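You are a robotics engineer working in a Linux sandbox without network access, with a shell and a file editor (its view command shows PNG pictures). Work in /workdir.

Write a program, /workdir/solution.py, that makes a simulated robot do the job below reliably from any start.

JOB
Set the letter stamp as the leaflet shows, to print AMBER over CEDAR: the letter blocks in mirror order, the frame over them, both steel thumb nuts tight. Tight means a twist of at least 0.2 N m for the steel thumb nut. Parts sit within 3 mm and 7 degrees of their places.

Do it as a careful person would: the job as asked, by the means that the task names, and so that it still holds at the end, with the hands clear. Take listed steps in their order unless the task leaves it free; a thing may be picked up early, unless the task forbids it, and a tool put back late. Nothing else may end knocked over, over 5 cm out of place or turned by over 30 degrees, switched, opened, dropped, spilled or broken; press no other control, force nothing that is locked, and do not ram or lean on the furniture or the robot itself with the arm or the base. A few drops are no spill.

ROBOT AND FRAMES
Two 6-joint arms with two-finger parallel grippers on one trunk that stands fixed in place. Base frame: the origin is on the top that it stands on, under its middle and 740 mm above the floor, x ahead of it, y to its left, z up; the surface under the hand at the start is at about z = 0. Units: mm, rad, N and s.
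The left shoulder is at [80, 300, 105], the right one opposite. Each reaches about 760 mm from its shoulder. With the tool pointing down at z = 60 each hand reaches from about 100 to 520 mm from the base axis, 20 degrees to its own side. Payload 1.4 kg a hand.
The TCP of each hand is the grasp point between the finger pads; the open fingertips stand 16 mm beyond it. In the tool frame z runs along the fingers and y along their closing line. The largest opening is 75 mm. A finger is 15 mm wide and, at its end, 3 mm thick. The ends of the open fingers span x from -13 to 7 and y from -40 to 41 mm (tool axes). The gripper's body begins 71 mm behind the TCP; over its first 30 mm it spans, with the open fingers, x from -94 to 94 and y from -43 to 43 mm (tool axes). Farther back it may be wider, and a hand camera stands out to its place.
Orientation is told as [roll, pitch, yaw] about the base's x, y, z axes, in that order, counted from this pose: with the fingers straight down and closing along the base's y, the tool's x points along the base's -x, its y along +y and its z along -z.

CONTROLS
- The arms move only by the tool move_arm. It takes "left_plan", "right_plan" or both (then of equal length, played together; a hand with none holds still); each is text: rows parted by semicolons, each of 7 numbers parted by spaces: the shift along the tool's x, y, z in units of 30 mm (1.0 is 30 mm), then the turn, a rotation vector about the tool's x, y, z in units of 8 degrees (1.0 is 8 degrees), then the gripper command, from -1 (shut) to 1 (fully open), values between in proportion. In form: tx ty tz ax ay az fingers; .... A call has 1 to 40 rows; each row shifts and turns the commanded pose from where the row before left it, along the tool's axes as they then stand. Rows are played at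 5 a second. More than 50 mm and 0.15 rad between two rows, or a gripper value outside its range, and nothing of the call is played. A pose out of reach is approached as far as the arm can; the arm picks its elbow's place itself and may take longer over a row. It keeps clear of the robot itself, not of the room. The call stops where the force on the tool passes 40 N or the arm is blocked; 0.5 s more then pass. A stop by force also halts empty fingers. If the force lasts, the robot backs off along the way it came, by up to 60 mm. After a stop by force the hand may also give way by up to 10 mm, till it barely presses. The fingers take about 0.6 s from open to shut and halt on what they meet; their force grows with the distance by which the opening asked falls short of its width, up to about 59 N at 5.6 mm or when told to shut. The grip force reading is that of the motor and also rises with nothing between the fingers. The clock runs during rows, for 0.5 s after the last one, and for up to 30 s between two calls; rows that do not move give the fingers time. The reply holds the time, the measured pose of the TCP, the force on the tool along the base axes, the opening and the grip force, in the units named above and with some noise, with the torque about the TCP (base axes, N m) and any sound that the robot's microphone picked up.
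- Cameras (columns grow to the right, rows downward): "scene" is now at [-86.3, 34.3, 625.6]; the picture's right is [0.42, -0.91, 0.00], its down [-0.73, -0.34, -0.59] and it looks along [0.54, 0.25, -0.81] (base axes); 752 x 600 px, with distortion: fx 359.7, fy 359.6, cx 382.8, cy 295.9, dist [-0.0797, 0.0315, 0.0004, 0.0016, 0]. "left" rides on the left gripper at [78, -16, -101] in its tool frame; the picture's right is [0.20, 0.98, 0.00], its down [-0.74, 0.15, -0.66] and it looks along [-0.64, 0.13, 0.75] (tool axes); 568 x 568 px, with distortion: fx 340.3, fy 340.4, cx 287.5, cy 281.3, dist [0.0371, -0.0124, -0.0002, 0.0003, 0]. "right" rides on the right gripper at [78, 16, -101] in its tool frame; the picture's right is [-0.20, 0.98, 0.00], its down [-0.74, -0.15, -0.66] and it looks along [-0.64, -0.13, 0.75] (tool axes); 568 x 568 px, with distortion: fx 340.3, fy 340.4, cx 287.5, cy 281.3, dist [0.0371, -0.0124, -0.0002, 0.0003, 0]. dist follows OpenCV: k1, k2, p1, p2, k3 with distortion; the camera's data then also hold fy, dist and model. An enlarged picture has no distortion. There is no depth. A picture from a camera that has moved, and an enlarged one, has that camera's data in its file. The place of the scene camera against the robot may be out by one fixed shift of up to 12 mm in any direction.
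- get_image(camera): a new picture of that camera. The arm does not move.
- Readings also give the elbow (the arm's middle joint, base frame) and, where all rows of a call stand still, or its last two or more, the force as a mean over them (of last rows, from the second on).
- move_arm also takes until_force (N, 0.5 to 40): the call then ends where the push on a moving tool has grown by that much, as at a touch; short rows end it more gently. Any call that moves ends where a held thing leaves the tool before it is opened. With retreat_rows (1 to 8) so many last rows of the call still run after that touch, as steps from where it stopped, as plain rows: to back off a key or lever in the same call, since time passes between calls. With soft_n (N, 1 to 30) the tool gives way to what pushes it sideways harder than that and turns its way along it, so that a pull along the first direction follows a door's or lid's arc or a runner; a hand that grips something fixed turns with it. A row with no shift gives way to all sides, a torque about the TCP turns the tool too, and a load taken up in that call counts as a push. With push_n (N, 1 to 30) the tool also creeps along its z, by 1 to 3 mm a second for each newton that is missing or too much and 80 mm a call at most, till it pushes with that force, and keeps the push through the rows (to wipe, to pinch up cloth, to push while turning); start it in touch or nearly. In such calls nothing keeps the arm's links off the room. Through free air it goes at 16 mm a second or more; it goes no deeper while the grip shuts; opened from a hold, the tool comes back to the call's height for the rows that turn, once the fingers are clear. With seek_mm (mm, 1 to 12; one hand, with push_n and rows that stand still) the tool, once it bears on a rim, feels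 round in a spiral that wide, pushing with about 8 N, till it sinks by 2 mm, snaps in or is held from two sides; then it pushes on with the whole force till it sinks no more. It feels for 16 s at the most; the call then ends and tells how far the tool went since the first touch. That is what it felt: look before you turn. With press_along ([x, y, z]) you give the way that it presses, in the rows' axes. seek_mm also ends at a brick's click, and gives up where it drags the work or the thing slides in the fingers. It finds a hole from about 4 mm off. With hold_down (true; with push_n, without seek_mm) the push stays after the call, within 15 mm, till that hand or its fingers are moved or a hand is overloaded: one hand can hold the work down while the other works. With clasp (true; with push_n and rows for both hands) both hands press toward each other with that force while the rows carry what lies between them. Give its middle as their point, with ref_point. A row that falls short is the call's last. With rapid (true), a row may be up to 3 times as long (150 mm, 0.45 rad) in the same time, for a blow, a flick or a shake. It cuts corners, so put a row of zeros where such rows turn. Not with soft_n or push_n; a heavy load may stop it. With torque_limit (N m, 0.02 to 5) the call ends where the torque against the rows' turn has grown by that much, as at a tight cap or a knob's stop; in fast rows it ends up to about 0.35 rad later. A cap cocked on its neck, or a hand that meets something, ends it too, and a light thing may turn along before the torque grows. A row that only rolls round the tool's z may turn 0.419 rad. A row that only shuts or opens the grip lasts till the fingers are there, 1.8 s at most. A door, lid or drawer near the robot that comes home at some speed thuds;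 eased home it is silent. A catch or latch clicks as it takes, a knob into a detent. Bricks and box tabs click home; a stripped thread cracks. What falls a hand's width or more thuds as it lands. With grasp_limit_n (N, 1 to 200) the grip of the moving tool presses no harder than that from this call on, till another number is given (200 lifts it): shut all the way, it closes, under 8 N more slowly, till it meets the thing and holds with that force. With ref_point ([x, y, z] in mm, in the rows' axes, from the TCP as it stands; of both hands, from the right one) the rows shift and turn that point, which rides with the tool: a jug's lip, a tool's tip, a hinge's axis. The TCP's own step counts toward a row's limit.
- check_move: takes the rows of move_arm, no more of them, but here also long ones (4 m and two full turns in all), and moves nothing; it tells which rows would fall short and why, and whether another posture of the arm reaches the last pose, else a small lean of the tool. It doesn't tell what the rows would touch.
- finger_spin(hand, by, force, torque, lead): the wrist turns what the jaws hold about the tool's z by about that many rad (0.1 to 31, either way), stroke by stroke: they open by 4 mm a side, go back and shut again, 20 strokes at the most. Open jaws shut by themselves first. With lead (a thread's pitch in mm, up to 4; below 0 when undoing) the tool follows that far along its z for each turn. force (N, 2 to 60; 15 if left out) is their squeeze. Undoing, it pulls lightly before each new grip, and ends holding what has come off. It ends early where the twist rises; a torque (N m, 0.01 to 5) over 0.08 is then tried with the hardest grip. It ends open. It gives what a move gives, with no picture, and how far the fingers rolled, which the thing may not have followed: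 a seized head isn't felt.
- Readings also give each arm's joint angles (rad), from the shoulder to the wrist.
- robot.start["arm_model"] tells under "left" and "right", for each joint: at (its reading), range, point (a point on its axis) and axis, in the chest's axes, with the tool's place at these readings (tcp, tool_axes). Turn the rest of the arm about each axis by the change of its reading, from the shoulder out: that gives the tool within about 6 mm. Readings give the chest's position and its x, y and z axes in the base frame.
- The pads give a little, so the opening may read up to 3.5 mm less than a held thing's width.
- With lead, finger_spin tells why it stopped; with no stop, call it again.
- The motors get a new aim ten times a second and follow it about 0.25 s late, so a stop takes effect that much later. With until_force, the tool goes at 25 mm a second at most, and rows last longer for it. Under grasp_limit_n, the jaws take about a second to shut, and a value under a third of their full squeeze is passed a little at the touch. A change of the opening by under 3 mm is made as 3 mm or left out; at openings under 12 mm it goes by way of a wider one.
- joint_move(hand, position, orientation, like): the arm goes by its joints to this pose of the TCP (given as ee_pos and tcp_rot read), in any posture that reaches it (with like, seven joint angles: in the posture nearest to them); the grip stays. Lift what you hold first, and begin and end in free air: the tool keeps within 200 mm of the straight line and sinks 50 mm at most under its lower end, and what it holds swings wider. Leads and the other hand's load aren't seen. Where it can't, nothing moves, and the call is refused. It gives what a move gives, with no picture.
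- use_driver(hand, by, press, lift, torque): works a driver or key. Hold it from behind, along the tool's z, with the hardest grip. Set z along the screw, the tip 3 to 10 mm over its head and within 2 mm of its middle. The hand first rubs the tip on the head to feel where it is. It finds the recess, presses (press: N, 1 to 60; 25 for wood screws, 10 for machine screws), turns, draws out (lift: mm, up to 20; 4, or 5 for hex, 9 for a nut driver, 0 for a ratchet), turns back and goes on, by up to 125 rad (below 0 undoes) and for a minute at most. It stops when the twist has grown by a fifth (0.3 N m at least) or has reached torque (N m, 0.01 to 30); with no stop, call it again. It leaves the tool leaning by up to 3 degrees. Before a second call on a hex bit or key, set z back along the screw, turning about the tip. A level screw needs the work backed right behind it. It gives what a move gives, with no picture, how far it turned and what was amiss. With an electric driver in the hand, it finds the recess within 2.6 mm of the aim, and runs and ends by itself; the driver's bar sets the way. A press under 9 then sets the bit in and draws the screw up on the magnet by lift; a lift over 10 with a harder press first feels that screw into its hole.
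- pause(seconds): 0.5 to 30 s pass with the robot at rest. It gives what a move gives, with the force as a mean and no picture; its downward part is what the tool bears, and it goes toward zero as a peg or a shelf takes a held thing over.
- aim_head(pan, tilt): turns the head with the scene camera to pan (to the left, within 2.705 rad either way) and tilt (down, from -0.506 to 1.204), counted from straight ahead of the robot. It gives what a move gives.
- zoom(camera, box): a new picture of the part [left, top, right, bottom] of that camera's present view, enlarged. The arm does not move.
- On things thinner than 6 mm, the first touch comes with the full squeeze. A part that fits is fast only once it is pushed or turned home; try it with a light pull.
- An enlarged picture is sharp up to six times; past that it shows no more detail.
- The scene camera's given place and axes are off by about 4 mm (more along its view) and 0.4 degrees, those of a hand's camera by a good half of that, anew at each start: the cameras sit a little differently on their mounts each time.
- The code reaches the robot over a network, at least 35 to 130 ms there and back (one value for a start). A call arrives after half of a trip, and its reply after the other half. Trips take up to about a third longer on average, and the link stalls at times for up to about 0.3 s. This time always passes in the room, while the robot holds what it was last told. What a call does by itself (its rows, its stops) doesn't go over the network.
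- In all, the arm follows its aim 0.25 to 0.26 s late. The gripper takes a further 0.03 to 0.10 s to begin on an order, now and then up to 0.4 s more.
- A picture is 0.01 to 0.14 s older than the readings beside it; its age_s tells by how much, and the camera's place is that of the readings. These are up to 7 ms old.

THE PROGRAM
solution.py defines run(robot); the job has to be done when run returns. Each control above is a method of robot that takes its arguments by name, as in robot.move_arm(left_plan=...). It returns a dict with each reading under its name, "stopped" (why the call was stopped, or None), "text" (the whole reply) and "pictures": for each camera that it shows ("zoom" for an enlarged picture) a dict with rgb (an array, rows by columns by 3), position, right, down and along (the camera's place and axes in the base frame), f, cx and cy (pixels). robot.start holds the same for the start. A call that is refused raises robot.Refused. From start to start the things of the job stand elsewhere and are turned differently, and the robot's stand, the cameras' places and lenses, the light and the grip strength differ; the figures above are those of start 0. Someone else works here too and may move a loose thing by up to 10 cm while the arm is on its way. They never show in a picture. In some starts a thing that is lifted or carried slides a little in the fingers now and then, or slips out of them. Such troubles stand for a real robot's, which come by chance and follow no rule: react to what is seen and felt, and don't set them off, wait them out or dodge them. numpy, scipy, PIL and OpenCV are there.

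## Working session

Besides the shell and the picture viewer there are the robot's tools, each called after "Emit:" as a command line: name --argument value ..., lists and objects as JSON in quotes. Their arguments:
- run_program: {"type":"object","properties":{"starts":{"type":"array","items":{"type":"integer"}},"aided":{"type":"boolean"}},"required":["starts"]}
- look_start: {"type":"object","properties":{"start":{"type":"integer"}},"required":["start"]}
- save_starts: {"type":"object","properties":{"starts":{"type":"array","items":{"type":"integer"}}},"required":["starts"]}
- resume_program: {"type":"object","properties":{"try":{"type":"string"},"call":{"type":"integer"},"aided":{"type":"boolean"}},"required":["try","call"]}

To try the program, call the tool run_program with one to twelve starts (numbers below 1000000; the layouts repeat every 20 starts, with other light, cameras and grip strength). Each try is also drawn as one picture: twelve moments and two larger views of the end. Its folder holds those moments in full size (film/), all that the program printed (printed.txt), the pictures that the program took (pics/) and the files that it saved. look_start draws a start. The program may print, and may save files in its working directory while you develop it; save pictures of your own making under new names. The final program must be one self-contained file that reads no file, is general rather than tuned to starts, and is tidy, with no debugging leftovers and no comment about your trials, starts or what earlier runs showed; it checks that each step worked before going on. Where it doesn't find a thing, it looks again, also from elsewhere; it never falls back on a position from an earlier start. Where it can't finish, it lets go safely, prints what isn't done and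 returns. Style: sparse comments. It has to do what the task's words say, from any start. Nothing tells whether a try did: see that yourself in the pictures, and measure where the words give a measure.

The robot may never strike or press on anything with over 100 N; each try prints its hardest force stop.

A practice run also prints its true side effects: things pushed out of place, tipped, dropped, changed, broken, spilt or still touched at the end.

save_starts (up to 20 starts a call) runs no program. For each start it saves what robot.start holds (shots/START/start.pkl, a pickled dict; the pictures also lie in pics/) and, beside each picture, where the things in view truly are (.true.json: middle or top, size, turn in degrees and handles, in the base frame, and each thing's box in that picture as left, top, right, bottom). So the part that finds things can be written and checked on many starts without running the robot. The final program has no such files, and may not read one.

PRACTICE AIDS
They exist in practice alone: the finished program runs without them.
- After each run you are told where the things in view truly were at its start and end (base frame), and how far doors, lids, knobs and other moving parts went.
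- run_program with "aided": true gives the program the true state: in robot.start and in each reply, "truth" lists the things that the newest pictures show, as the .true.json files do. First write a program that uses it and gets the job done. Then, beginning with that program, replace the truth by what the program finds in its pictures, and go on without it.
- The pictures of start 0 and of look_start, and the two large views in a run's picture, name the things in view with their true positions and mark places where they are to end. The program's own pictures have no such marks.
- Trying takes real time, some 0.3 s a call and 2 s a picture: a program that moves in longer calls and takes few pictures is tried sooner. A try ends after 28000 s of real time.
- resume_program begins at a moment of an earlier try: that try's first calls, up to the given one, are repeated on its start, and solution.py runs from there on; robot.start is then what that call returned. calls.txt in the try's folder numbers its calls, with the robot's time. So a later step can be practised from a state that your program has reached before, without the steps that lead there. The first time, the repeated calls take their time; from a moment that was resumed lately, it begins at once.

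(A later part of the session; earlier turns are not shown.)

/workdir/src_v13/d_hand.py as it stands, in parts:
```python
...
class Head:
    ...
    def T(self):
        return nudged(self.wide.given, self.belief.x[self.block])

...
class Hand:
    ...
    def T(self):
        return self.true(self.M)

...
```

View /tmp/a.png

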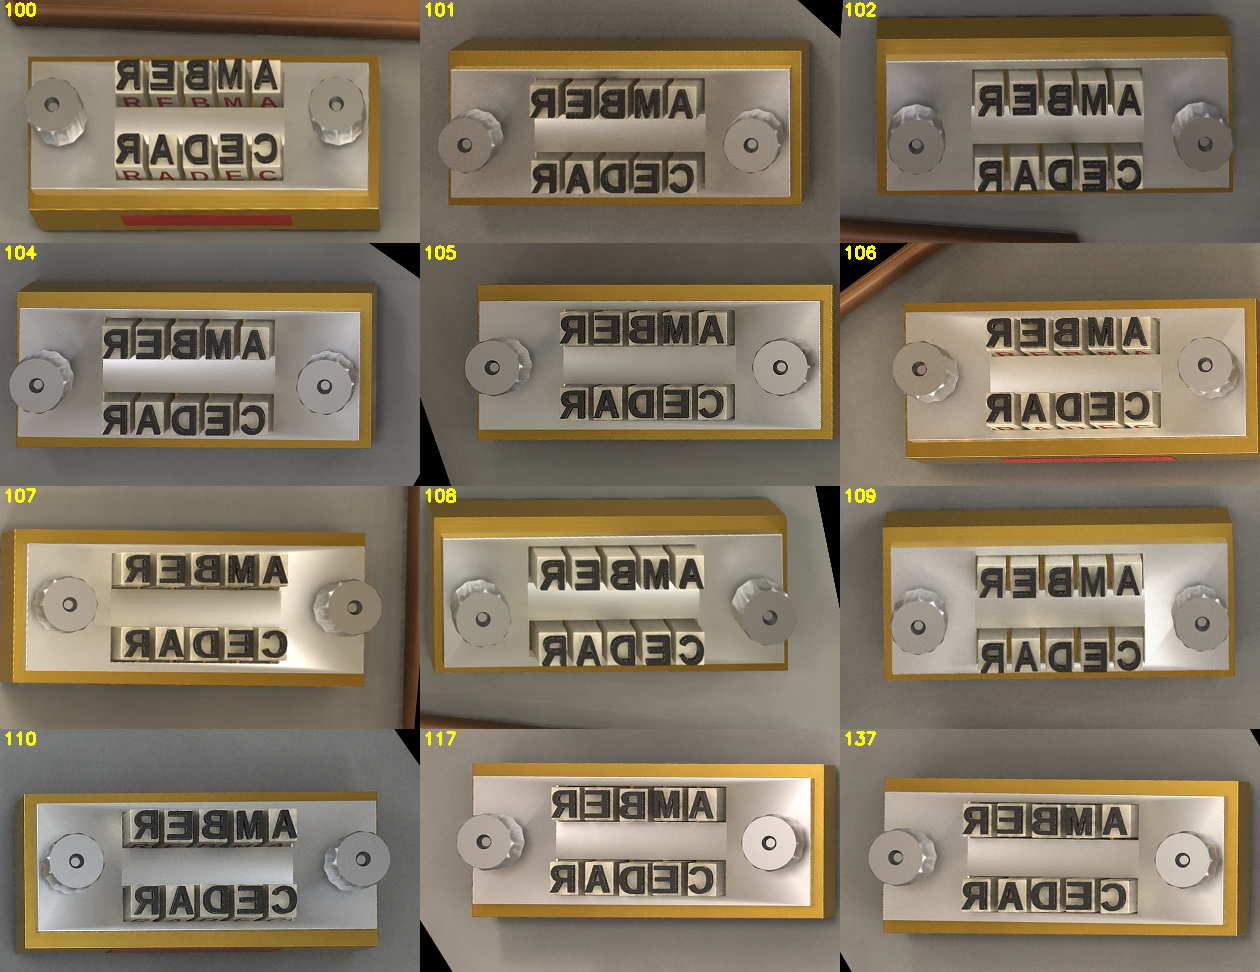

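Emit:
run_program --starts '[111,112,113,114,115,116,118,119,123,127,131,132]'

```text
start 111: the program ran to its end; ended at 1281 s after 623 calls; force stops 0; side effects: none; picture: runs/067_start111/film.png
truly, at the start (base frame, mm): brass letter holder middle [246.0, 77.0, 21.0], turned -78.0 degrees; letter a middle [393.0, 52.0, 19.0], turned -88.0 degrees; letter a middle [395.0, 10.0, 19.0], turned -88.0 degrees; letter b middle [396.0, -32.0, 19.0], turned -88.0 degrees; letter c middle [397.0, -74.0, 19.0], turned -88.0 degrees; letter d middle [399.0, -116.0, 19.0], turned -88.0 degrees; letter e middle [400.0, -158.0, 19.0], turned -88.0 degrees; letter e middle [402.0, -200.0, 19.0], turned -88.0 degrees; letter m middle [352.0, -34.0, 19.0], turned -88.0 degrees; letter r middle [355.0, -118.0, 19.0], turned -88.0 degrees; letter r middle [356.0, -160.0, 19.0], turned -88.0 degrees; locking frame middle [454.0, -13.0, 21.0], turned -88.0 degrees; steel thumb nut middle [457.0, -131.0, 14.0], turned 92.0 degrees; steel thumb nut middle [459.0, -188.0, 14.0], turned 92.0 degrees; long divider middle [398.0, 290.0, 29.0], turned -90.0 degrees; mould pipe middle [433.0, -325.0, 50.0], turned -90.0 degrees
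truly, at the end (base frame, mm): brass letter holder middle [246.0, 77.0, 21.0], turned -77.0 degrees; letter a middle [227.0, 89.0, 25.0], turned -77.0 degrees; letter a middle [270.0, 51.0, 25.0], turned -77.0 degrees; letter b middle [263.0, 81.0, 25.0], turned -77.0 degrees; letter c middle [236.0, 43.0, 25.0], turned -77.0 degrees; letter d middle [230.0, 73.0, 25.0], turned -77.0 degrees; letter e middle [259.0, 96.0, 25.0], turned -77.0 degrees; letter e middle [233.0, 58.0, 25.0], turned -77.0 degrees; letter m middle [266.0, 66.0, 25.0], turned -77.0 degrees; letter r middle [256.0, 112.0, 25.0], turned -77.0 degrees; letter r middle [223.0, 104.0, 25.0], turned -77.0 degrees; locking frame middle [247.0, 77.0, 24.0], turned -77.0 degrees; steel thumb nut middle [260.0, 15.0, 35.0], turned 67.0 degrees; steel thumb nut middle [232.0, 140.0, 35.0], turned -64.0 degrees; mould pipe middle [253.0, -325.0, 50.0], turned -90.0 degrees; mould pipe middle [343.0, -325.0, 50.0], turned -90.0 degrees
Done: the stamp is set and both nuts are tight.

start 112: the program ran to its end; ended at 1188 s after 571 calls; force stops 0; side effects: none; picture: runs/067_start112/film.png
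truly, at the start (base frame, mm): brass letter holder middle [230.0, -42.0, 21.0], turned -58.0 degrees; letter a middle [412.0, 191.0, 19.0], turned -91.0 degrees; letter a middle [411.0, 149.0, 19.0], turned -91.0 degrees; letter b middle [411.0, 107.0, 19.0], turned -91.0 degrees; letter c middle [410.0, 65.0, 19.0], turned -91.0 degrees; letter d middle [409.0, 23.0, 19.0], turned -91.0 degrees; letter e middle [408.0, -19.0, 19.0], turned -91.0 degrees; letter e middle [408.0, -61.0, 19.0], turned -91.0 degrees; letter m middle [367.0, 108.0, 19.0], turned -91.0 degrees; letter r middle [365.0, 24.0, 19.0], turned -91.0 degrees; letter r middle [364.0, -18.0, 19.0], turned -91.0 degrees; locking frame middle [469.0, 124.0, 21.0], turned -91.0 degrees; steel thumb nut middle [467.0, 6.0, 14.0], turned 89.0 degrees; steel thumb nut middle [466.0, -52.0, 14.0], turned 89.0 degrees; mould pipe middle [433.0, -225.0, 50.0], turned -90.0 degrees; mould pipe middle [343.0, -225.0, 50.0], turned -90.0 degrees
truly, at the end (base frame, mm): brass letter holder middle [230.0, -42.0, 21.0], turned -58.0 degrees; letter a middle [261.0, -59.0, 25.0], turned -58.0 degrees; letter a middle [208.0, -38.0, 25.0], turned -58.0 degrees; letter b middle [245.0, -33.0, 25.0], turned -58.0 degrees; letter c middle [232.0, -77.0, 25.0], turned -59.0 degrees; letter d middle [216.0, -51.0, 25.0], turned -58.0 degrees; letter e middle [237.0, -20.0, 25.0], turned -58.0 degrees; letter e middle [224.0, -64.0, 25.0], turned -58.0 degrees; letter m middle [253.0, -47.0, 25.0], turned -58.0 degrees; letter r middle [228.0, -7.0, 25.0], turned -57.0 degrees; letter r middle [200.0, -24.0, 25.0], turned -59.0 degrees; locking frame middle [231.0, -42.0, 24.0], turned -58.0 degrees; steel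 thumb nut middle [197.0, 12.0, 35.0], turned 70.0 degrees; steel thumb nut middle [264.0, -97.0, 35.0], turned 72.0 degrees; cross divider middle [262.0, 390.0, 29.0], turned -90.0 degrees; cross divider middle [228.0, 390.0, 29.0], turned -90.0 degrees
Done: the stamp is set and both nuts are tight.

start 113: the program ran to its end; ended at 1513 s after 726 calls; force stops 0; side effects: none; picture: runs/067_start113/film.png
truly, at the start (base frame, mm): brass letter holder middle [259.0, 16.0, 21.0], turned 88.0 degrees; letter a middle [392.0, 103.0, 19.0], turned -89.0 degrees; letter a middle [393.0, 61.0, 19.0], turned -89.0 degrees; letter b middle [393.0, 19.0, 19.0], turned -89.0 degrees; letter c middle [394.0, -23.0, 19.0], turned -89.0 degrees; letter d middle [395.0, -65.0, 19.0], turned -89.0 degrees; letter e middle [396.0, -107.0, 19.0], turned -89.0 degrees; letter e middle [397.0, -149.0, 19.0], turned -89.0 degrees; letter m middle [350.0, 18.0, 19.0], turned -89.0 degrees; letter r middle [351.0, -66.0, 19.0], turned -89.0 degrees; letter r middle [352.0, -108.0, 19.0], turned -89.0 degrees; locking frame middle [451.0, 38.0, 21.0], turned -89.0 degrees; steel thumb nut middle [454.0, -80.0, 14.0], turned 91.0 degrees; steel thumb nut middle [455.0, -138.0, 14.0], turned 91.0 degrees; mould pipe middle [433.0, -325.0, 50.0], turned -90.0 degrees; long divider middle [398.0, 290.0, 29.0], turned -90.0 degrees
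truly, at the end (base frame, mm): brass letter holder middle [260.0, 17.0, 21.0], turned 84.0 degrees; letter a middle [275.0, -1.0, 25.0], turned 84.0 degrees; letter a middle [246.0, 49.0, 25.0], turned 84.0 degrees; letter b middle [243.0, 18.0, 25.0], turned 84.0 degrees; letter c middle [280.0, 46.0, 25.0], turned 84.0 degrees; letter d middle [276.0, 15.0, 25.0], turned 84.0 degrees; letter e middle [241.0, 3.0, 25.0], turned 84.0 degrees; letter e middle [278.0, 30.0, 25.0], turned 84.0 degrees; letter m middle [245.0, 34.0, 25.0], turned 84.0 degrees; letter r middle [273.0, -16.0, 25.0], turned 84.0 degrees; letter r middle [240.0, -13.0, 25.0], turned 84.0 degrees; locking frame middle [260.0, 16.0, 24.0], turned -96.0 degrees; steel thumb nut middle [266.0, 80.0, 35.0], turned 150.0 degrees; steel thumb nut middle [253.0, -47.0, 35.0], turned 66.0 degrees; mould pipe middle [253.0, -325.0, 50.0], turned -90.0 degrees; mould pipe middle [343.0, -325.0, 50.0], turned -90.0 degrees
Done: the stamp is set and both nuts are tight.

start 114: the program ran to its end; ended at 1210 s after 569 calls; force stops 0; side effects: none; picture: runs/067_start114/film.png
truly, at the start (base frame, mm): brass letter holder middle [203.0, -4.0, 21.0], turned -36.0 degrees; letter a middle [387.0, 183.0, 19.0], turned -89.0 degrees; letter a middle [389.0, 141.0, 19.0], turned -89.0 degrees; letter b middle [390.0, 99.0, 19.0], turned -89.0 degrees; letter c middle [391.0, 57.0, 19.0], turned -89.0 degrees; letter d middle [392.0, 15.0, 19.0], turned -89.0 degrees; letter e middle [393.0, -27.0, 19.0], turned -89.0 degrees; letter e middle [394.0, -69.0, 19.0], turned -89.0 degrees; letter m middle [346.0, 98.0, 19.0], turned -89.0 degrees; letter r middle [348.0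, 14.0, 19.0], turned -89.0 degrees; letter r middle [349.0, -28.0, 19.0], turned -89.0 degrees; locking frame middle [447.0, 118.0, 21.0], turned -89.0 degrees; steel thumb nut middle [450.0, 0.0, 14.0], turned 91.0 degrees; steel thumb nut middle [452.0, -58.0, 14.0], turned 91.0 degrees; mould pipe middle [433.0, -225.0, 50.0], turned -90.0 degrees; mould pipe middle [343.0, -225.0, 50.0], turned -90.0 degrees
truly, at the end (base frame, mm): brass letter holder middle [203.0, -4.0, 21.0], turned -36.0 degrees; letter a middle [239.0, -8.0, 25.0], turned -36.0 degrees; letter a middle [181.0, -9.0, 25.0], turned -36.0 degrees; letter b middle [213.0, 10.0, 25.0], turned -35.0 degrees; letter c middle [219.0, -36.0, 25.0], turned -35.0 degrees; letter d middle [193.0, -18.0, 25.0], turned -36.0 degrees; letter e middle [201.0, 19.0, 25.0], turned -36.0 degrees; letter e middle [206.0, -27.0, 25.0], turned -36.0 degrees; letter m middle [226.0, 1.0, 25.0], turned -36.0 degrees; letter r middle [188.0, 28.0, 25.0], turned -36.0 degrees; letter r middle [168.0, 0.0, 25.0], turned -35.0 degrees; locking frame middle [203.0, -3.0, 24.0], turned -36.0 degrees; steel thumb nut middle [151.0, 33.0, 35.0], turned 65.0 degrees; steel thumb nut middle [255.0, -41.0, 35.0], turned -43.0 degrees; cross divider middle [262.0, 390.0, 29.0], turned -90.0 degrees; cross divider middle [228.0, 390.0, 29.0], turned -90.0 degrees
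Done: the stamp is set and both nuts are tight.

start 115: the program ran to its end; ended at 1478 s after 723 calls; force stops 0; side effects: none; picture: runs/067_start115/film.png
truly, at the start (base frame, mm): brass letter holder middle [148.0, -1.0, 21.0], turned 107.0 degrees; letter a middle [380.0, 176.0, 19.0], turned -89.0 degrees; letter a middle [381.0, 134.0, 19.0], turned -89.0 degrees; letter b middle [381.0, 92.0, 19.0], turned -89.0 degrees; letter c middle [382.0, 50.0, 19.0], turned -89.0 degrees; letter d middle [382.0, 8.0, 19.0], turned -89.0 degrees; letter e middle [383.0, -34.0, 19.0], turned -89.0 degrees; letter e middle [384.0, -76.0, 19.0], turned -89.0 degrees; letter m middle [337.0, 91.0, 19.0], turned -89.0 degrees; letter r middle [338.0, 7.0, 19.0], turned -89.0 degrees; letter r middle [339.0, -35.0, 19.0], turned -89.0 degrees; locking frame middle [439.0, 111.0, 21.0], turned -89.0 degrees; steel thumb nut middle [441.0, -7.0, 14.0], turned 91.0 degrees; steel thumb nut middle [441.0, -65.0, 14.0], turned 91.0 degrees; mould pipe middle [433.0, -225.0, 50.0], turned -90.0 degrees; mould pipe middle [343.0, -225.0, 50.0], turned -90.0 degrees
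truly, at the end (base frame, mm): brass letter holder middle [148.0, -1.0, 21.0], turned 107.0 degrees; letter a middle [169.0, -11.0, 25.0], turned 107.0 degrees; letter a middle [123.0, 24.0, 25.0], turned 107.0 degrees; letter b middle [132.0, -7.0, 25.0], turned 107.0 degrees; letter c middle [155.0, 33.0, 25.0], turned 107.0 degrees; letter d middle [164.0, 4.0, 25.0], turned 107.0 degrees; letter e middle [136.0, -21.0, 25.0], turned 107.0 degrees; letter e middle [160.0, 19.0, 25.0], turned 107.0 degrees; letter m middle [127.0, 8.0, 25.0], turned 107.0 degrees; letter r middle [141.0, -37.0, 25.0], turned 107.0 degrees; letter r middle [173.0, -26.0, 25.0], turned 107.0 degrees; locking frame middle [148.0, -2.0, 24.0], turned -73.0 degrees; steel thumb nut middle [167.0, -63.0, 35.0], turned 59.0 degrees; steel thumb nut middle [129.0, 60.0, 35.0], turned 59.0 degrees; cross divider middle [228.0, 390.0, 29.0], turned -90.0 degrees; cross divider middle [262.0, 390.0, 29.0], turned -90.0 degrees
Done: the stamp is set and both nuts are tight.

start 116: the program ran to its end; ended at 1215 s after 561 calls; force stops 0; side effects: none; picture: runs/067_start116/film.png
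truly, at the start (base frame, mm): brass letter holder middle [255.0, 16.0, 21.0], turned -94.0 degrees; letter a middle [413.0, 141.0, 19.0], turned -91.0 degrees; letter a middle [413.0, 99.0, 19.0], turned -91.0 degrees; letter b middle [412.0, 57.0, 19.0], turned -91.0 degrees; letter c middle [411.0, 15.0, 19.0], turned -91.0 degrees; letter d middle [411.0, -27.0, 19.0], turned -91.0 degrees; letter e middle [410.0, -69.0, 19.0], turned -91.0 degrees; letter e middle [409.0, -111.0, 19.0], turned -91.0 degrees; letter m middle [368.0, 58.0, 19.0], turned -91.0 degrees; letter r middle [367.0, -26.0, 19.0], turned -91.0 degrees; letter r middle [366.0, -68.0, 19.0], turned -91.0 degrees; locking frame middle [470.0, 74.0, 21.0], turned -91.0 degrees; steel thumb nut middle [468.0, -44.0, 14.0], turned 89.0 degrees; steel thumb nut middle [467.0, -102.0, 14.0], turned 89.0 degrees; mould pipe middle [433.0, -225.0, 50.0], turned -90.0 degrees; mould pipe middle [343.0, -225.0, 50.0], turned -90.0 degrees
truly, at the end (base frame, mm): brass letter holder middle [257.0, 15.0, 21.0], turned -92.0 degrees; letter a middle [273.0, -17.0, 25.0], turned -92.0 degrees; letter a middle [241.0, 32.0, 25.0], turned -92.0 degrees; letter b middle [274.0, 14.0, 25.0], turned -92.0 degrees; letter c middle [239.0, -15.0, 25.0], turned -92.0 degrees; letter d middle [241.0, 16.0, 25.0], turned -92.0 degrees; letter e middle [275.0, 31.0, 25.0], turned -92.0 degrees; letter e middle [240.0, 0.0, 25.0], turned -92.0 degrees; letter m middle [274.0, -1.0, 25.0], turned -92.0 degrees; letter r middle [276.0, 46.0, 25.0], turned -92.0 degrees; letter r middle [241.0, 47.0, 25.0], turned -92.0 degrees; locking frame middle [258.0, 15.0, 24.0], turned -92.0 degrees; steel thumb nut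 middle [260.0, 79.0, 35.0], turned 42.0 degrees; steel thumb nut middle [255.0, -49.0, 35.0], turned 64.0 degrees; cross divider middle [262.0, 390.0, 29.0], turned -90.0 degrees; cross divider middle [228.0, 390.0, 29.0], turned -90.0 degrees
Looking again: the nut is not where it was
Looking again: the nut is not on its stud
Done: the stamp is set and both nuts are tight.

start 118: the program ran to its end; ended at 1354 s after 624 calls; force stops 0; side effects: none; picture: runs/067_start118/film.png
truly, at the start (base frame, mm): brass letter holder middle [241.0, 24.0, 21.0], turned 72.0 degrees; letter a middle [403.0, 71.0, 19.0], turned -89.0 degrees; letter a middle [403.0, 29.0, 19.0], turned -89.0 degrees; letter b middle [403.0, -13.0, 19.0], turned -89.0 degrees; letter c middle [404.0, -55.0, 19.0], turned -89.0 degrees; letter d middle [404.0, -97.0, 19.0], turned -89.0 degrees; letter e middle [405.0, -139.0, 19.0], turned -89.0 degrees; letter e middle [405.0, -181.0, 19.0], turned -89.0 degrees; letter m middle [359.0, -13.0, 19.0], turned -89.0 degrees; letter r middle [360.0, -97.0, 19.0], turned -89.0 degrees; letter r middle [361.0, -139.0, 19.0], turned -89.0 degrees; locking frame middle [461.0, 6.0, 21.0], turned -89.0 degrees; steel thumb nut middle [462.0, -112.0, 14.0], turned 91.0 degrees; steel thumb nut middle [463.0, -170.0, 14.0], turned 91.0 degrees; mould pipe middle [433.0, -325.0, 50.0], turned -90.0 degrees; mould pipe middle [343.0, -325.0, 50.0], turned -90.0 degrees
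truly, at the end (base frame, mm): brass letter holder middle [242.0, 24.0, 21.0], turned 72.0 degrees; letter a middle [253.0, 4.0, 25.0], turned 72.0 degrees; letter a middle [235.0, 59.0, 25.0], turned 72.0 degrees; letter b middle [225.0, 29.0, 25.0], turned 73.0 degrees; letter c middle [267.0, 49.0, 25.0], turned 73.0 degrees; letter d middle [258.0, 19.0, 25.0], turned 73.0 degrees; letter e middle [263.0, 34.0, 25.0], turned 72.0 degrees; letter e middle [221.0, 15.0, 25.0], turned 72.0 degrees; letter m middle [230.0, 44.0, 25.0], turned 72.0 degrees; letter r middle [248.0, -11.0, 25.0], turned 72.0 degrees; letter r middle [216.0, -1.0, 25.0], turned 72.0 degrees; locking frame middle [241.0, 24.0, 24.0], turned -108.0 degrees; steel thumb nut middle [261.0, 85.0, 35.0], turned -64.0 degrees; steel thumb nut middle [222.0, -37.0, 35.0], turned 86.0 degrees; mould pipe middle [253.0, -325.0, 50.0], turned -90.0 degrees; cross divider middle [262.0, 290.0, 29.0], turned -90.0 degrees
Done: the stamp is set and both nuts are tight.

start 119: the program ran to its end; ended at 1633 s after 824 calls; force stops 0; side effects: none; picture: runs/067_start119/film.png
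truly, at the start (base frame, mm): brass letter holder middle [92.0, 133.0, 21.0], turned 31.0 degrees; letter a middle [327.0, 158.0, 19.0], turned -92.0 degrees; letter a middle [325.0, 116.0, 19.0], turned -92.0 degrees; letter b middle [324.0, 74.0, 19.0], turned -92.0 degrees; letter c middle [322.0, 32.0, 19.0], turned -92.0 degrees; letter d middle [320.0, -10.0, 19.0], turned -92.0 degrees; letter e middle [319.0, -52.0, 19.0], turned -92.0 degrees; letter e middle [317.0, -94.0, 19.0], turned -92.0 degrees; letter m middle [280.0, 76.0, 19.0], turned -92.0 degrees; letter r middle [276.0, -8.0, 19.0], turned -92.0 degrees; letter r middle [275.0, -50.0, 19.0], turned -92.0 degrees; locking frame middle [382.0, 90.0, 21.0], turned -92.0 degrees; steel thumb nut middle [378.0, -28.0, 14.0], turned 88.0 degrees; steel thumb nut middle [376.0, -86.0, 14.0], turned 88.0 degrees; end cup middle [373.0, -260.0, 11.0], turned -90.0 degrees; mould pipe middle [383.0, -175.0, 50.0], turned -90.0 degrees
truly, at the end (base frame, mm): brass letter holder middle [93.0, 129.0, 21.0], turned 27.0 degrees; letter a middle [114.0, 158.0, 25.0], turned 27.0 degrees; letter a middle [87.0, 107.0, 25.0], turned 26.0 degrees; letter b middle [86.0, 144.0, 25.0], turned 27.0 degrees; letter c middle [129.0, 128.0, 25.0], turned 27.0 degrees; letter d middle [101.0, 114.0, 25.0], turned 26.0 degrees; letter e middle [115.0, 121.0, 25.0], turned 27.0 degrees; letter e middle [72.0, 137.0, 25.0], turned 27.0 degrees; letter m middle [100.0, 151.0, 25.0], turned 27.0 degrees; letter r middle [58.0, 130.0, 25.0], turned 27.0 degrees; letter r middle [73.0, 100.0, 25.0], turned 27.0 degrees; locking frame middle [94.0, 129.0, 26.0], turned 26.0 degrees; steel thumb nut middle [36.0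, 100.0, 35.0], turned -86.0 degrees; steel thumb nut middle [150.0, 158.0, 39.0], turned 136.0 degrees; cross divider middle [246.0, 440.0, 29.0], turned -90.0 degrees; cross divider middle [280.0, 440.0, 29.0], turned -90.0 degrees
Looking again: the nut is not on its stud
Done: the stamp is set and both nuts are tight.

start 123: the program ran to its end; ended at 1388 s after 662 calls; force stops 0; side effects: none; picture: runs/067_start123/film.png
truly, at the start (base frame, mm): brass letter holder middle [164.0, 40.0, 21.0], turned 113.0 degrees; letter a middle [332.0, 184.0, 19.0], turned -74.0 degrees; letter a middle [343.0, 144.0, 19.0], turned -74.0 degrees; letter b middle [355.0, 104.0, 19.0], turned -74.0 degrees; letter c middle [367.0, 63.0, 19.0], turned -74.0 degrees; letter d middle [378.0, 23.0, 19.0], turned -74.0 degrees; letter e middle [390.0, -17.0, 19.0], turned -74.0 degrees; letter e middle [402.0, -58.0, 19.0], turned -74.0 degrees; letter m middle [313.0, 91.0, 19.0], turned -74.0 degrees; letter r middle [336.0, 11.0, 19.0], turned -74.0 degrees; letter r middle [348.0, -30.0, 19.0], turned -74.0 degrees; locking frame middle [406.0, 137.0, 21.0], turned -74.0 degrees; steel thumb nut middle [439.0, 24.0, 14.0], turned 106.0 degrees; steel thumb nut middle [455.0, -32.0, 14.0], turned 106.0 degrees; mould pipe middle [433.0, -225.0, 50.0], turned -90.0 degrees; mould pipe middle [343.0, -225.0, 50.0], turned -90.0 degrees
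truly, at the end (base frame, mm): brass letter holder middle [164.0, 40.0, 21.0], turned 113.0 degrees; letter a middle [186.0, 32.0, 25.0], turned 113.0 degrees; letter a middle [137.0, 62.0, 25.0], turned 113.0 degrees; letter b middle [149.0, 34.0, 25.0], turned 113.0 degrees; letter c middle [168.0, 75.0, 25.0], turned 113.0 degrees; letter d middle [180.0, 47.0, 25.0], turned 113.0 degrees; letter e middle [155.0, 19.0, 25.0], turned 112.0 degrees; letter e middle [174.0, 61.0, 25.0], turned 113.0 degrees; letter m middle [143.0, 48.0, 25.0], turned 113.0 degrees; letter r middle [160.0, 5.0, 25.0], turned 112.0 degrees; letter r middle [192.0, 18.0, 25.0], turned 113.0 degrees; locking frame middle [165.0, 40.0, 24.0], turned -67.0 degrees; steel thumb nut middle [189.0, -19.0, 35.0], turned 81.0 degrees; steel thumb nut middle [140.0, 99.0, 35.0], turned 15.0 degrees; cross divider middle [262.0, 390.0, 29.0], turned -90.0 degrees; cross divider middle [228.0, 390.0, 29.0], turned -90.0 degrees
Done: the stamp is set and both nuts are tight.

start 127: the program ran to its end; ended at 1403 s after 696 calls; force stops 0; side effects: none; picture: runs/067_start127/film.png
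truly, at the start (base frame, mm): brass letter holder middle [200.0, 49.0, 21.0], turned 5.0 degrees; letter a middle [386.0, 133.0, 19.0], turned -86.0 degrees; letter a middle [389.0, 91.0, 19.0], turned -86.0 degrees; letter b middle [392.0, 49.0, 19.0], turned -86.0 degrees; letter c middle [395.0, 7.0, 19.0], turned -86.0 degrees; letter d middle [398.0, -34.0, 19.0], turned -86.0 degrees; letter e middle [400.0, -76.0, 19.0], turned -86.0 degrees; letter e middle [403.0, -118.0, 19.0], turned -86.0 degrees; letter m middle [348.0, 46.0, 19.0], turned -86.0 degrees; letter r middle [354.0, -38.0, 19.0], turned -86.0 degrees; letter r middle [357.0, -79.0, 19.0], turned -86.0 degrees; locking frame middle [448.0, 71.0, 21.0], turned -86.0 degrees; steel thumb nut middle [456.0, -46.0, 14.0], turned 94.0 degrees; steel thumb nut middle [461.0, -104.0, 14.0], turned 94.0 degrees; mould pipe middle [433.0, -225.0, 50.0], turned -90.0 degrees; mould pipe middle [343.0, -225.0, 50.0], turned -90.0 degrees
truly, at the end (base frame, mm): brass letter holder middle [201.0, 49.0, 21.0], turned 4.0 degrees; letter a middle [186.0, 31.0, 25.0], turned 5.0 degrees; letter a middle [231.0, 69.0, 25.0], turned 4.0 degrees; letter b middle [200.0, 66.0, 25.0], turned 4.0 degrees; letter c middle [233.0, 35.0, 25.0], turned 4.0 degrees; letter d middle [202.0, 32.0, 25.0], turned 4.0 degrees; letter e middle [184.0, 65.0, 25.0], turned 4.0 degrees; letter e middle [218.0, 33.0, 25.0], turned 4.0 degrees; letter m middle [215.0, 68.0, 25.0], turned 5.0 degrees; letter r middle [169.0, 64.0, 25.0], turned 5.0 degrees; letter r middle [171.0, 30.0, 25.0], turned 4.0 degrees; locking frame middle [201.0, 50.0, 24.0], turned -176.0 degrees; steel thumb nut middle [137.0, 44.0, 35.0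], turned 56.0 degrees; steel thumb nut middle [265.0, 54.0, 35.0], turned 23.0 degrees; cross divider middle [262.0, 390.0, 29.0], turned -90.0 degrees; cross divider middle [228.0, 390.0, 29.0], turned -90.0 degrees
Done: the stamp is set and both nuts are tight.

start 131: the program ran to its end; ended at 1249 s after 603 calls; force stops 0; side effects: none; picture: runs/067_start131/film.png
truly, at the start (base frame, mm): brass letter holder middle [246.0, 77.0, 21.0], turned -78.0 degrees; letter a middle [393.0, 52.0, 19.0], turned -88.0 degrees; letter a middle [395.0, 10.0, 19.0], turned -88.0 degrees; letter b middle [396.0, -32.0, 19.0], turned -88.0 degrees; letter c middle [397.0, -74.0, 19.0], turned -88.0 degrees; letter d middle [399.0, -116.0, 19.0], turned -88.0 degrees; letter e middle [400.0, -158.0, 19.0], turned -88.0 degrees; letter e middle [402.0, -200.0, 19.0], turned -88.0 degrees; letter m middle [352.0, -34.0, 19.0], turned -88.0 degrees; letter r middle [355.0, -118.0, 19.0], turned -88.0 degrees; letter r middle [356.0, -160.0, 19.0], turned -88.0 degrees; locking frame middle [454.0, -13.0, 21.0], turned -88.0 degrees; steel thumb nut middle [457.0, -131.0, 14.0], turned 92.0 degrees; steel thumb nut middle [459.0, -188.0, 14.0], turned 92.0 degrees; long divider middle [398.0, 290.0, 29.0], turned -90.0 degrees; mould pipe middle [433.0, -325.0, 50.0], turned -90.0 degrees
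truly, at the end (base frame, mm): brass letter holder middle [246.0, 77.0, 21.0], turned -78.0 degrees; letter a middle [226.0, 89.0, 25.0], turned -78.0 degrees; letter a middle [270.0, 50.0, 25.0], turned -78.0 degrees; letter b middle [263.0, 81.0, 25.0], turned -78.0 degrees; letter c middle [237.0, 43.0, 25.0], turned -78.0 degrees; letter d middle [230.0, 74.0, 25.0], turned -77.0 degrees; letter e middle [260.0, 96.0, 25.0], turned -78.0 degrees; letter e middle [233.0, 59.0, 25.0], turned -78.0 degrees; letter m middle [266.0, 65.0, 25.0], turned -78.0 degrees; letter r middle [256.0, 111.0, 25.0], turned -78.0 degrees; letter r middle [223.0, 104.0, 25.0], turned -78.0 degrees; locking frame middle [246.0, 77.0, 24.0], turned -78.0 degrees; steel thumb nut middle [260.0, 15.0, 35.0], turned 115.0 degrees; steel thumb nut middle [233.0, 140.0, 35.0], turned -65.0 degrees; mould pipe middle [253.0, -325.0, 50.0], turned -90.0 degrees; mould pipe middle [343.0, -325.0, 50.0], turned -90.0 degrees
Done: the stamp is set and both nuts are tight.

start 132: the program ran to its end; ended at 1107 s after 542 calls; force stops 0; side effects: none; picture: runs/067_start132/film.png
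truly, at the start (base frame, mm): brass letter holder middle [230.0, -42.0, 21.0], turned -58.0 degrees; letter a middle [412.0, 191.0, 19.0], turned -91.0 degrees; letter a middle [411.0, 149.0, 19.0], turned -91.0 degrees; letter b middle [411.0, 107.0, 19.0], turned -91.0 degrees; letter c middle [410.0, 65.0, 19.0], turned -91.0 degrees; letter d middle [409.0, 23.0, 19.0], turned -91.0 degrees; letter e middle [408.0, -19.0, 19.0], turned -91.0 degrees; letter e middle [408.0, -61.0, 19.0], turned -91.0 degrees; letter m middle [367.0, 108.0, 19.0], turned -91.0 degrees; letter r middle [365.0, 24.0, 19.0], turned -91.0 degrees; letter r middle [364.0, -18.0, 19.0], turned -91.0 degrees; locking frame middle [469.0, 124.0, 21.0], turned -91.0 degrees; steel thumb nut middle [467.0, 6.0, 14.0], turned 89.0 degrees; steel thumb nut middle [466.0, -52.0, 14.0], turned 89.0 degrees; mould pipe middle [433.0, -225.0, 50.0], turned -90.0 degrees; mould pipe middle [343.0, -225.0, 50.0], turned -90.0 degrees
truly, at the end (base frame, mm): brass letter holder middle [230.0, -42.0, 21.0], turned -59.0 degrees; letter a middle [261.0, -60.0, 25.0], turned -58.0 degrees; letter a middle [207.0, -37.0, 25.0], turned -59.0 degrees; letter b middle [244.0, -33.0, 25.0], turned -58.0 degrees; letter c middle [232.0, -78.0, 25.0], turned -58.0 degrees; letter d middle [215.0, -51.0, 25.0], turned -59.0 degrees; letter e middle [237.0, -20.0, 25.0], turned -59.0 degrees; letter e middle [224.0, -64.0, 25.0], turned -59.0 degrees; letter m middle [252.0, -46.0, 25.0], turned -59.0 degrees; letter r middle [228.0, -7.0, 25.0], turned -59.0 degrees; letter r middle [199.0, -24.0, 25.0], turned -59.0 degrees; locking frame middle [230.0, -42.0, 24.0], turned -59.0 degrees; steel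 thumb nut middle [197.0, 13.0, 35.0], turned 105.0 degrees; steel thumb nut middle [263.0, -97.0, 35.0], turned 98.0 degrees; cross divider middle [262.0, 390.0, 29.0], turned -90.0 degrees; cross divider middle [228.0, 390.0, 29.0], turned -90.0 degrees
Done: the stamp is set and both nuts are tight.
```

```bash
cd /workdir; R=runs/067_start119; ls $R/pics/*.png | wc -l; ls $R/pics/*.png | tail -130 | xargs -n1 basename | tr '\n' ' '; cat multi.py; grep -c . $R/calls.txt; grep -v "move_arm" $R/calls.txt | tail -130 | awk '{printf "%s:%s ", $1, substr($4,1,1)}'
```

```text
255
319_left.png 324_left.png 325_left.png 326_zoom.png 328_left.png 329_zoom.png 331_left.png 332_zoom.png 336_left.png 340_left.png 342_left.png 344_left.png 348_left.png 350_left.png 352_left.png 355_left.png 356_zoom.png 361_left.png 362_zoom.png 364_zoom.png 366_zoom.png 368_zoom.png 371_zoom.png 373_zoom.png 375_zoom.png 379_zoom.png 385_zoom.png 390_zoom.png 395_zoom.png 400_zoom.png 406_zoom.png 411_zoom.png 416_zoom.png 418_zoom.png 423_zoom.png 429_zoom.png 434_zoom.png 439_zoom.png 444_zoom.png 450_zoom.png 455_zoom.png 457_zoom.png 462_zoom.png 467_zoom.png 472_zoom.png 478_zoom.png 483_zoom.png 488_zoom.png 493_zoom.png 498_zoom.png 504_zoom.png 509_zoom.png 514_zoom.png 519_zoom.png 524_zoom.png 530_zoom.png 535_zoom.png 537_zoom.png 542_zoom.png 547_zoom.png 552_zoom.png 558_zoom.png 563_zoom.png 568_zoom.png 573_zoom.png 578_zoom.png 585_zoom.png 589_zoom.png 608_zoom.png 614_zoom.png 618_zoom.png 639_left.png 641_left.png 644_left.png 645_zoom.png 649_left.png 650_zoom.png 652_zoom.png 654_zoom.png 656_zoom.png 658_zoom.png 661_zoom.png 664_zoom.png 666_zoom.png 673_scene.png 674_zoom.png 675_zoom.png 676_zoom.png 677_zoom.png 679_left.png 681_zoom.png 683_zoom.png 687_zoom.png 689_zoom.png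 694_zoom.png 699_zoom.png 704_zoom.png 710_zoom.png 715_zoom.png 720_zoom.png 725_zoom.png 730_zoom.png 735_zoom.png 740_zoom.png 742_zoom.png 748_zoom.png 753_zoom.png 758_zoom.png 763_zoom.png 769_zoom.png 771_zoom.png 775_zoom.png 796_zoom.png 798_zoom.png 800_zoom.png 806_zoom.png 808_zoom.png 812_zoom.png 832_zoom.png 834_zoom.png 836_zoom.png 842_zoom.png 845_zoom.png 849_zoom.png 851_zoom.png 877_scene.png 878_zoom.png 879_zoom.png 880_zoom.png 881_zoom.png """multi.py scale half cols run:idx ... (negative idx: no overlay)"""
from show import *
scale=float(sys.argv[1]); half=int(sys.argv[2]); cols=int(sys.argv[3]); ims=[]; run=None
for a in sys.argv[4:]:
    if ':' in a: run,a=a.split(':')
    ims.append(show('runs/'+run,abs(int(a)),scale,half,int(a)>0))
sheet(ims,'/tmp/a.png',cols,[a[-6:] for a in sys.argv[4:]])
824
288:g 289:z 291:g 292:z 296:g 299:g 301:g 303:g 307:g 309:g 311:g 314:g 315:z 319:g 320:z 322:z 324:z 326:z 329:z 331:z 333:z 337:z 342:z 347:z 352:z 357:z 362:z 367:z 372:z 374:z 379:z 384:z 389:z 394:z 399:z 404:z 409:z 411:z 416:z 421:z 426:z 431:z 436:z 441:z 446:z 451:z 456:z 461:z 466:z 471:z 476:z 481:z 486:z 488:z 493:z 498:z 503:z 508:z 513:z 518:z 523:z 528:z 534:z 538:z 557:z 563:z 567:z 587:g 589:g 592:g 593:z 597:g 598:z 600:z 602:z 604:z 606:z 608:z 611:z 613:z 618:a 619:p 620:g 621:z 622:z 623:z 624:z 626:g 628:z 630:z 634:z 636:z 641:z 646:z 651:z 656:z 661:z 666:z 671:z 676:z 681:z 686:z 688:z 693:z 698:z 703:z 708:z 714:z 716:z 720:z 740:z 742:z 744:z 750:z 752:z 756:z 776:z 778:z 780:z 786:z 788:z 792:z 794:z 818:a 819:p 820:g 821:z 822:z 823:z 824:z 
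```

```bash
cd /workdir && cat > /tmp/sheet.py <<'EOF'
import sys,glob,cv2,numpy as np
from PIL import Image
run,size,cols=sys.argv[1],int(sys.argv[2]),int(sys.argv[3]); T=[]
for n in sys.argv[4:]:
    f=glob.glob('runs/%s/pics/%03d_*.png'%(run,int(n)))[0]
    im=Image.open(f).convert('RGB'); im.thumbnail((size,size),Image.LANCZOS)
    t=np.zeros((size,size,3),'u1'); t[:im.size[1],:im.size[0]]=np.array(im); cv2.putText(t,n,(3,18),0,.6,(255,255,0),2); T.append(t)
while len(T)%cols: T.append(np.zeros_like(T[0]))
Image.fromarray(np.vstack([np.hstack(T[i:i+cols]) for i in range(0,len(T),cols)])).save('/tmp/a.png')
EOF
./py /tmp/sheet.py 067_start119 400 4 332 336 342 352 379 589 618 666 675 775 851 879
```

```text
(no output)
```

View /tmp/a.png

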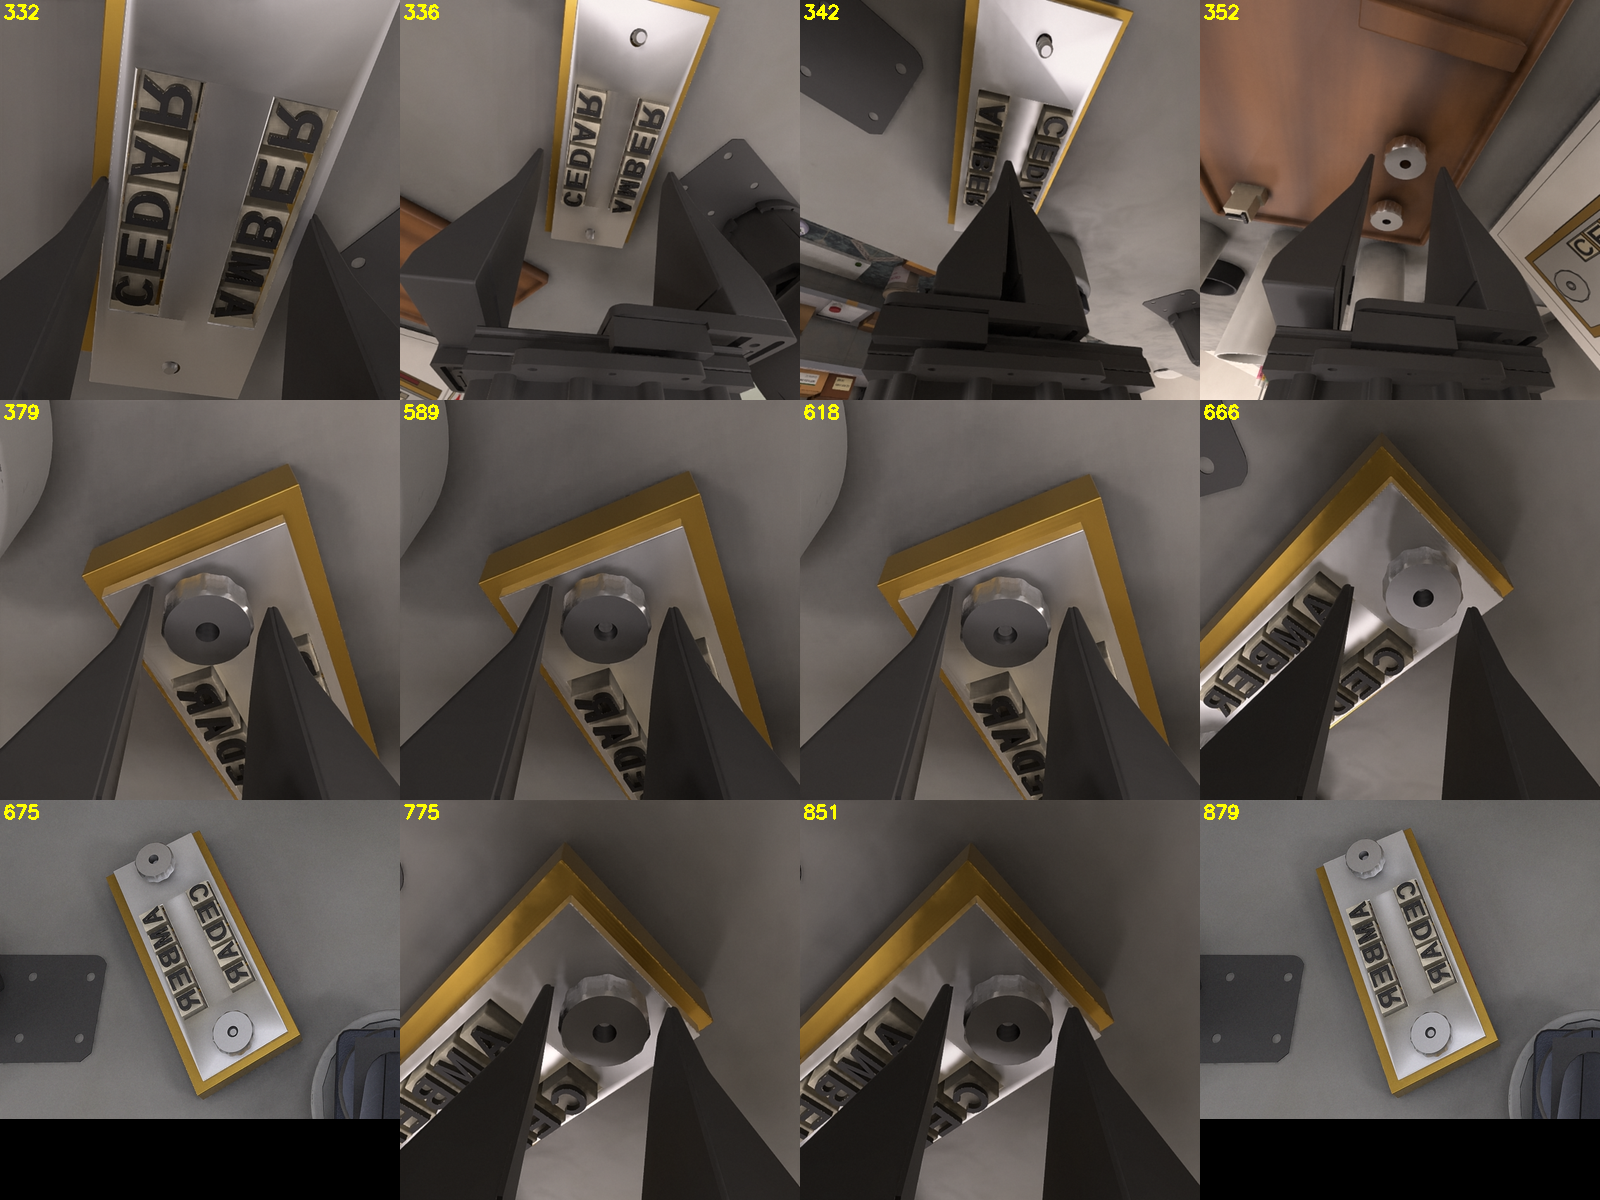

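```bash
cd /workdir && cat > /tmp/c.py <<'EOF'
from PIL import Image
import numpy as np
def c(n,box,size=620):
    import glob
    im=Image.open(glob.glob('runs/067_start119/pics/%03d_*.png'%n)[0]).convert('RGB'); w,h=im.size
    return np.array(im.crop([int(v*s) for v,s in zip(box,(w,h,w,h))]).resize((size,size),Image.LANCZOS))
Image.fromarray(np.vstack([np.hstack([c(332,(.15,.4,.75,1)),c(344,(.25,0,.85,.6))]),np.hstack([c(775,(.05,.25,.8,1)),c(879,(.25,.05,.65,.55))])])).save('/tmp/a.png')
EOF
./py /tmp/c.py; sed -n 1,130p src/c_parts.py | grep -v "^    '[A-Z]'\|^        " | cut -c1-140
```

```text
# ---------------------------------------------------------------- the parts (origins: middle of the underside)

ROWS = (('AMBER', 17.03), ('CEDAR', -17.03))
PITCH, RIM, POCKET_DEPTH, STUD_X, STUD_TOP = 15.63, 21., 9., 64., 40.
HOLDER_HALF, TRAY_HALF, TRAY_FLOOR, TRAY_PITCH = (82., 36.), (159.7, 88.75), 6.2, 42.
RAILS, RAILS_AT = 18.2, (-60., 47.)
LETTER_TOP, GLYPH_TOP = 24.1, 26.4
FRAME_TOP, FRAME_HALF, FRAME_BAR = 5.5, (78.05, 29.65), 8.85
NUT_RADIUS, BOSS_RADIUS, NUT_BOSS, NUT_TOP, NUT_LEAD, NUT_SEAT = 12.2, 7.3, 4., 15.2, 6.5, 27.2
MIDDLE = {'letter': 13., 'nut': 9.6}
TIP = 14.8


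# Outlines of the raised letters as they print, in tenths of a millimetre.
GLYPHS = {
}


class Letter(Shape):
    """A letter block: a foot, a narrower body and on it the black letter in mirror image."""

    FACE = np.array([(x, y, LETTER_TOP) for x in np.arange(-6, 6.1, .6) for y in np.arange(-6.9, 7, .6)])

    def __init__(self, outlines):

    def inked(self, P, eye, mask=None):

    def hides(self, P, eye):

    def outline(self, eye):

    def likeness(self, view, T):

    def front(self, view, T, others):


def standard(values):
    values = values - values.mean()
    return values / (norm(values) + 1e-6)


def letter_guesses(view, middle, half, scale=1.5):
    """Where letters may stand round a point at the level of their tops, each with its likeliest names and poses."""
    plan, n = view.plan(middle, half + 12, scale), int(12 * scale)
    X, Y = np.meshgrid(np.arange(-n, n + 1) / scale, np.arange(n, -n - 1, -1) / scale)
    kinds, scores, grey = [], [], plan.grey - plan.grey.mean()
    for yaw in np.radians(np.arange(0, 360, 15)):
    scores = np.array(scores)
    best, places = scores.max(0).astype(np.float32), []
    while best.max() > .5 and len(places) < 30:
    return places


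def outline_guesses(shape, view, middle, half, yaws, count):
```

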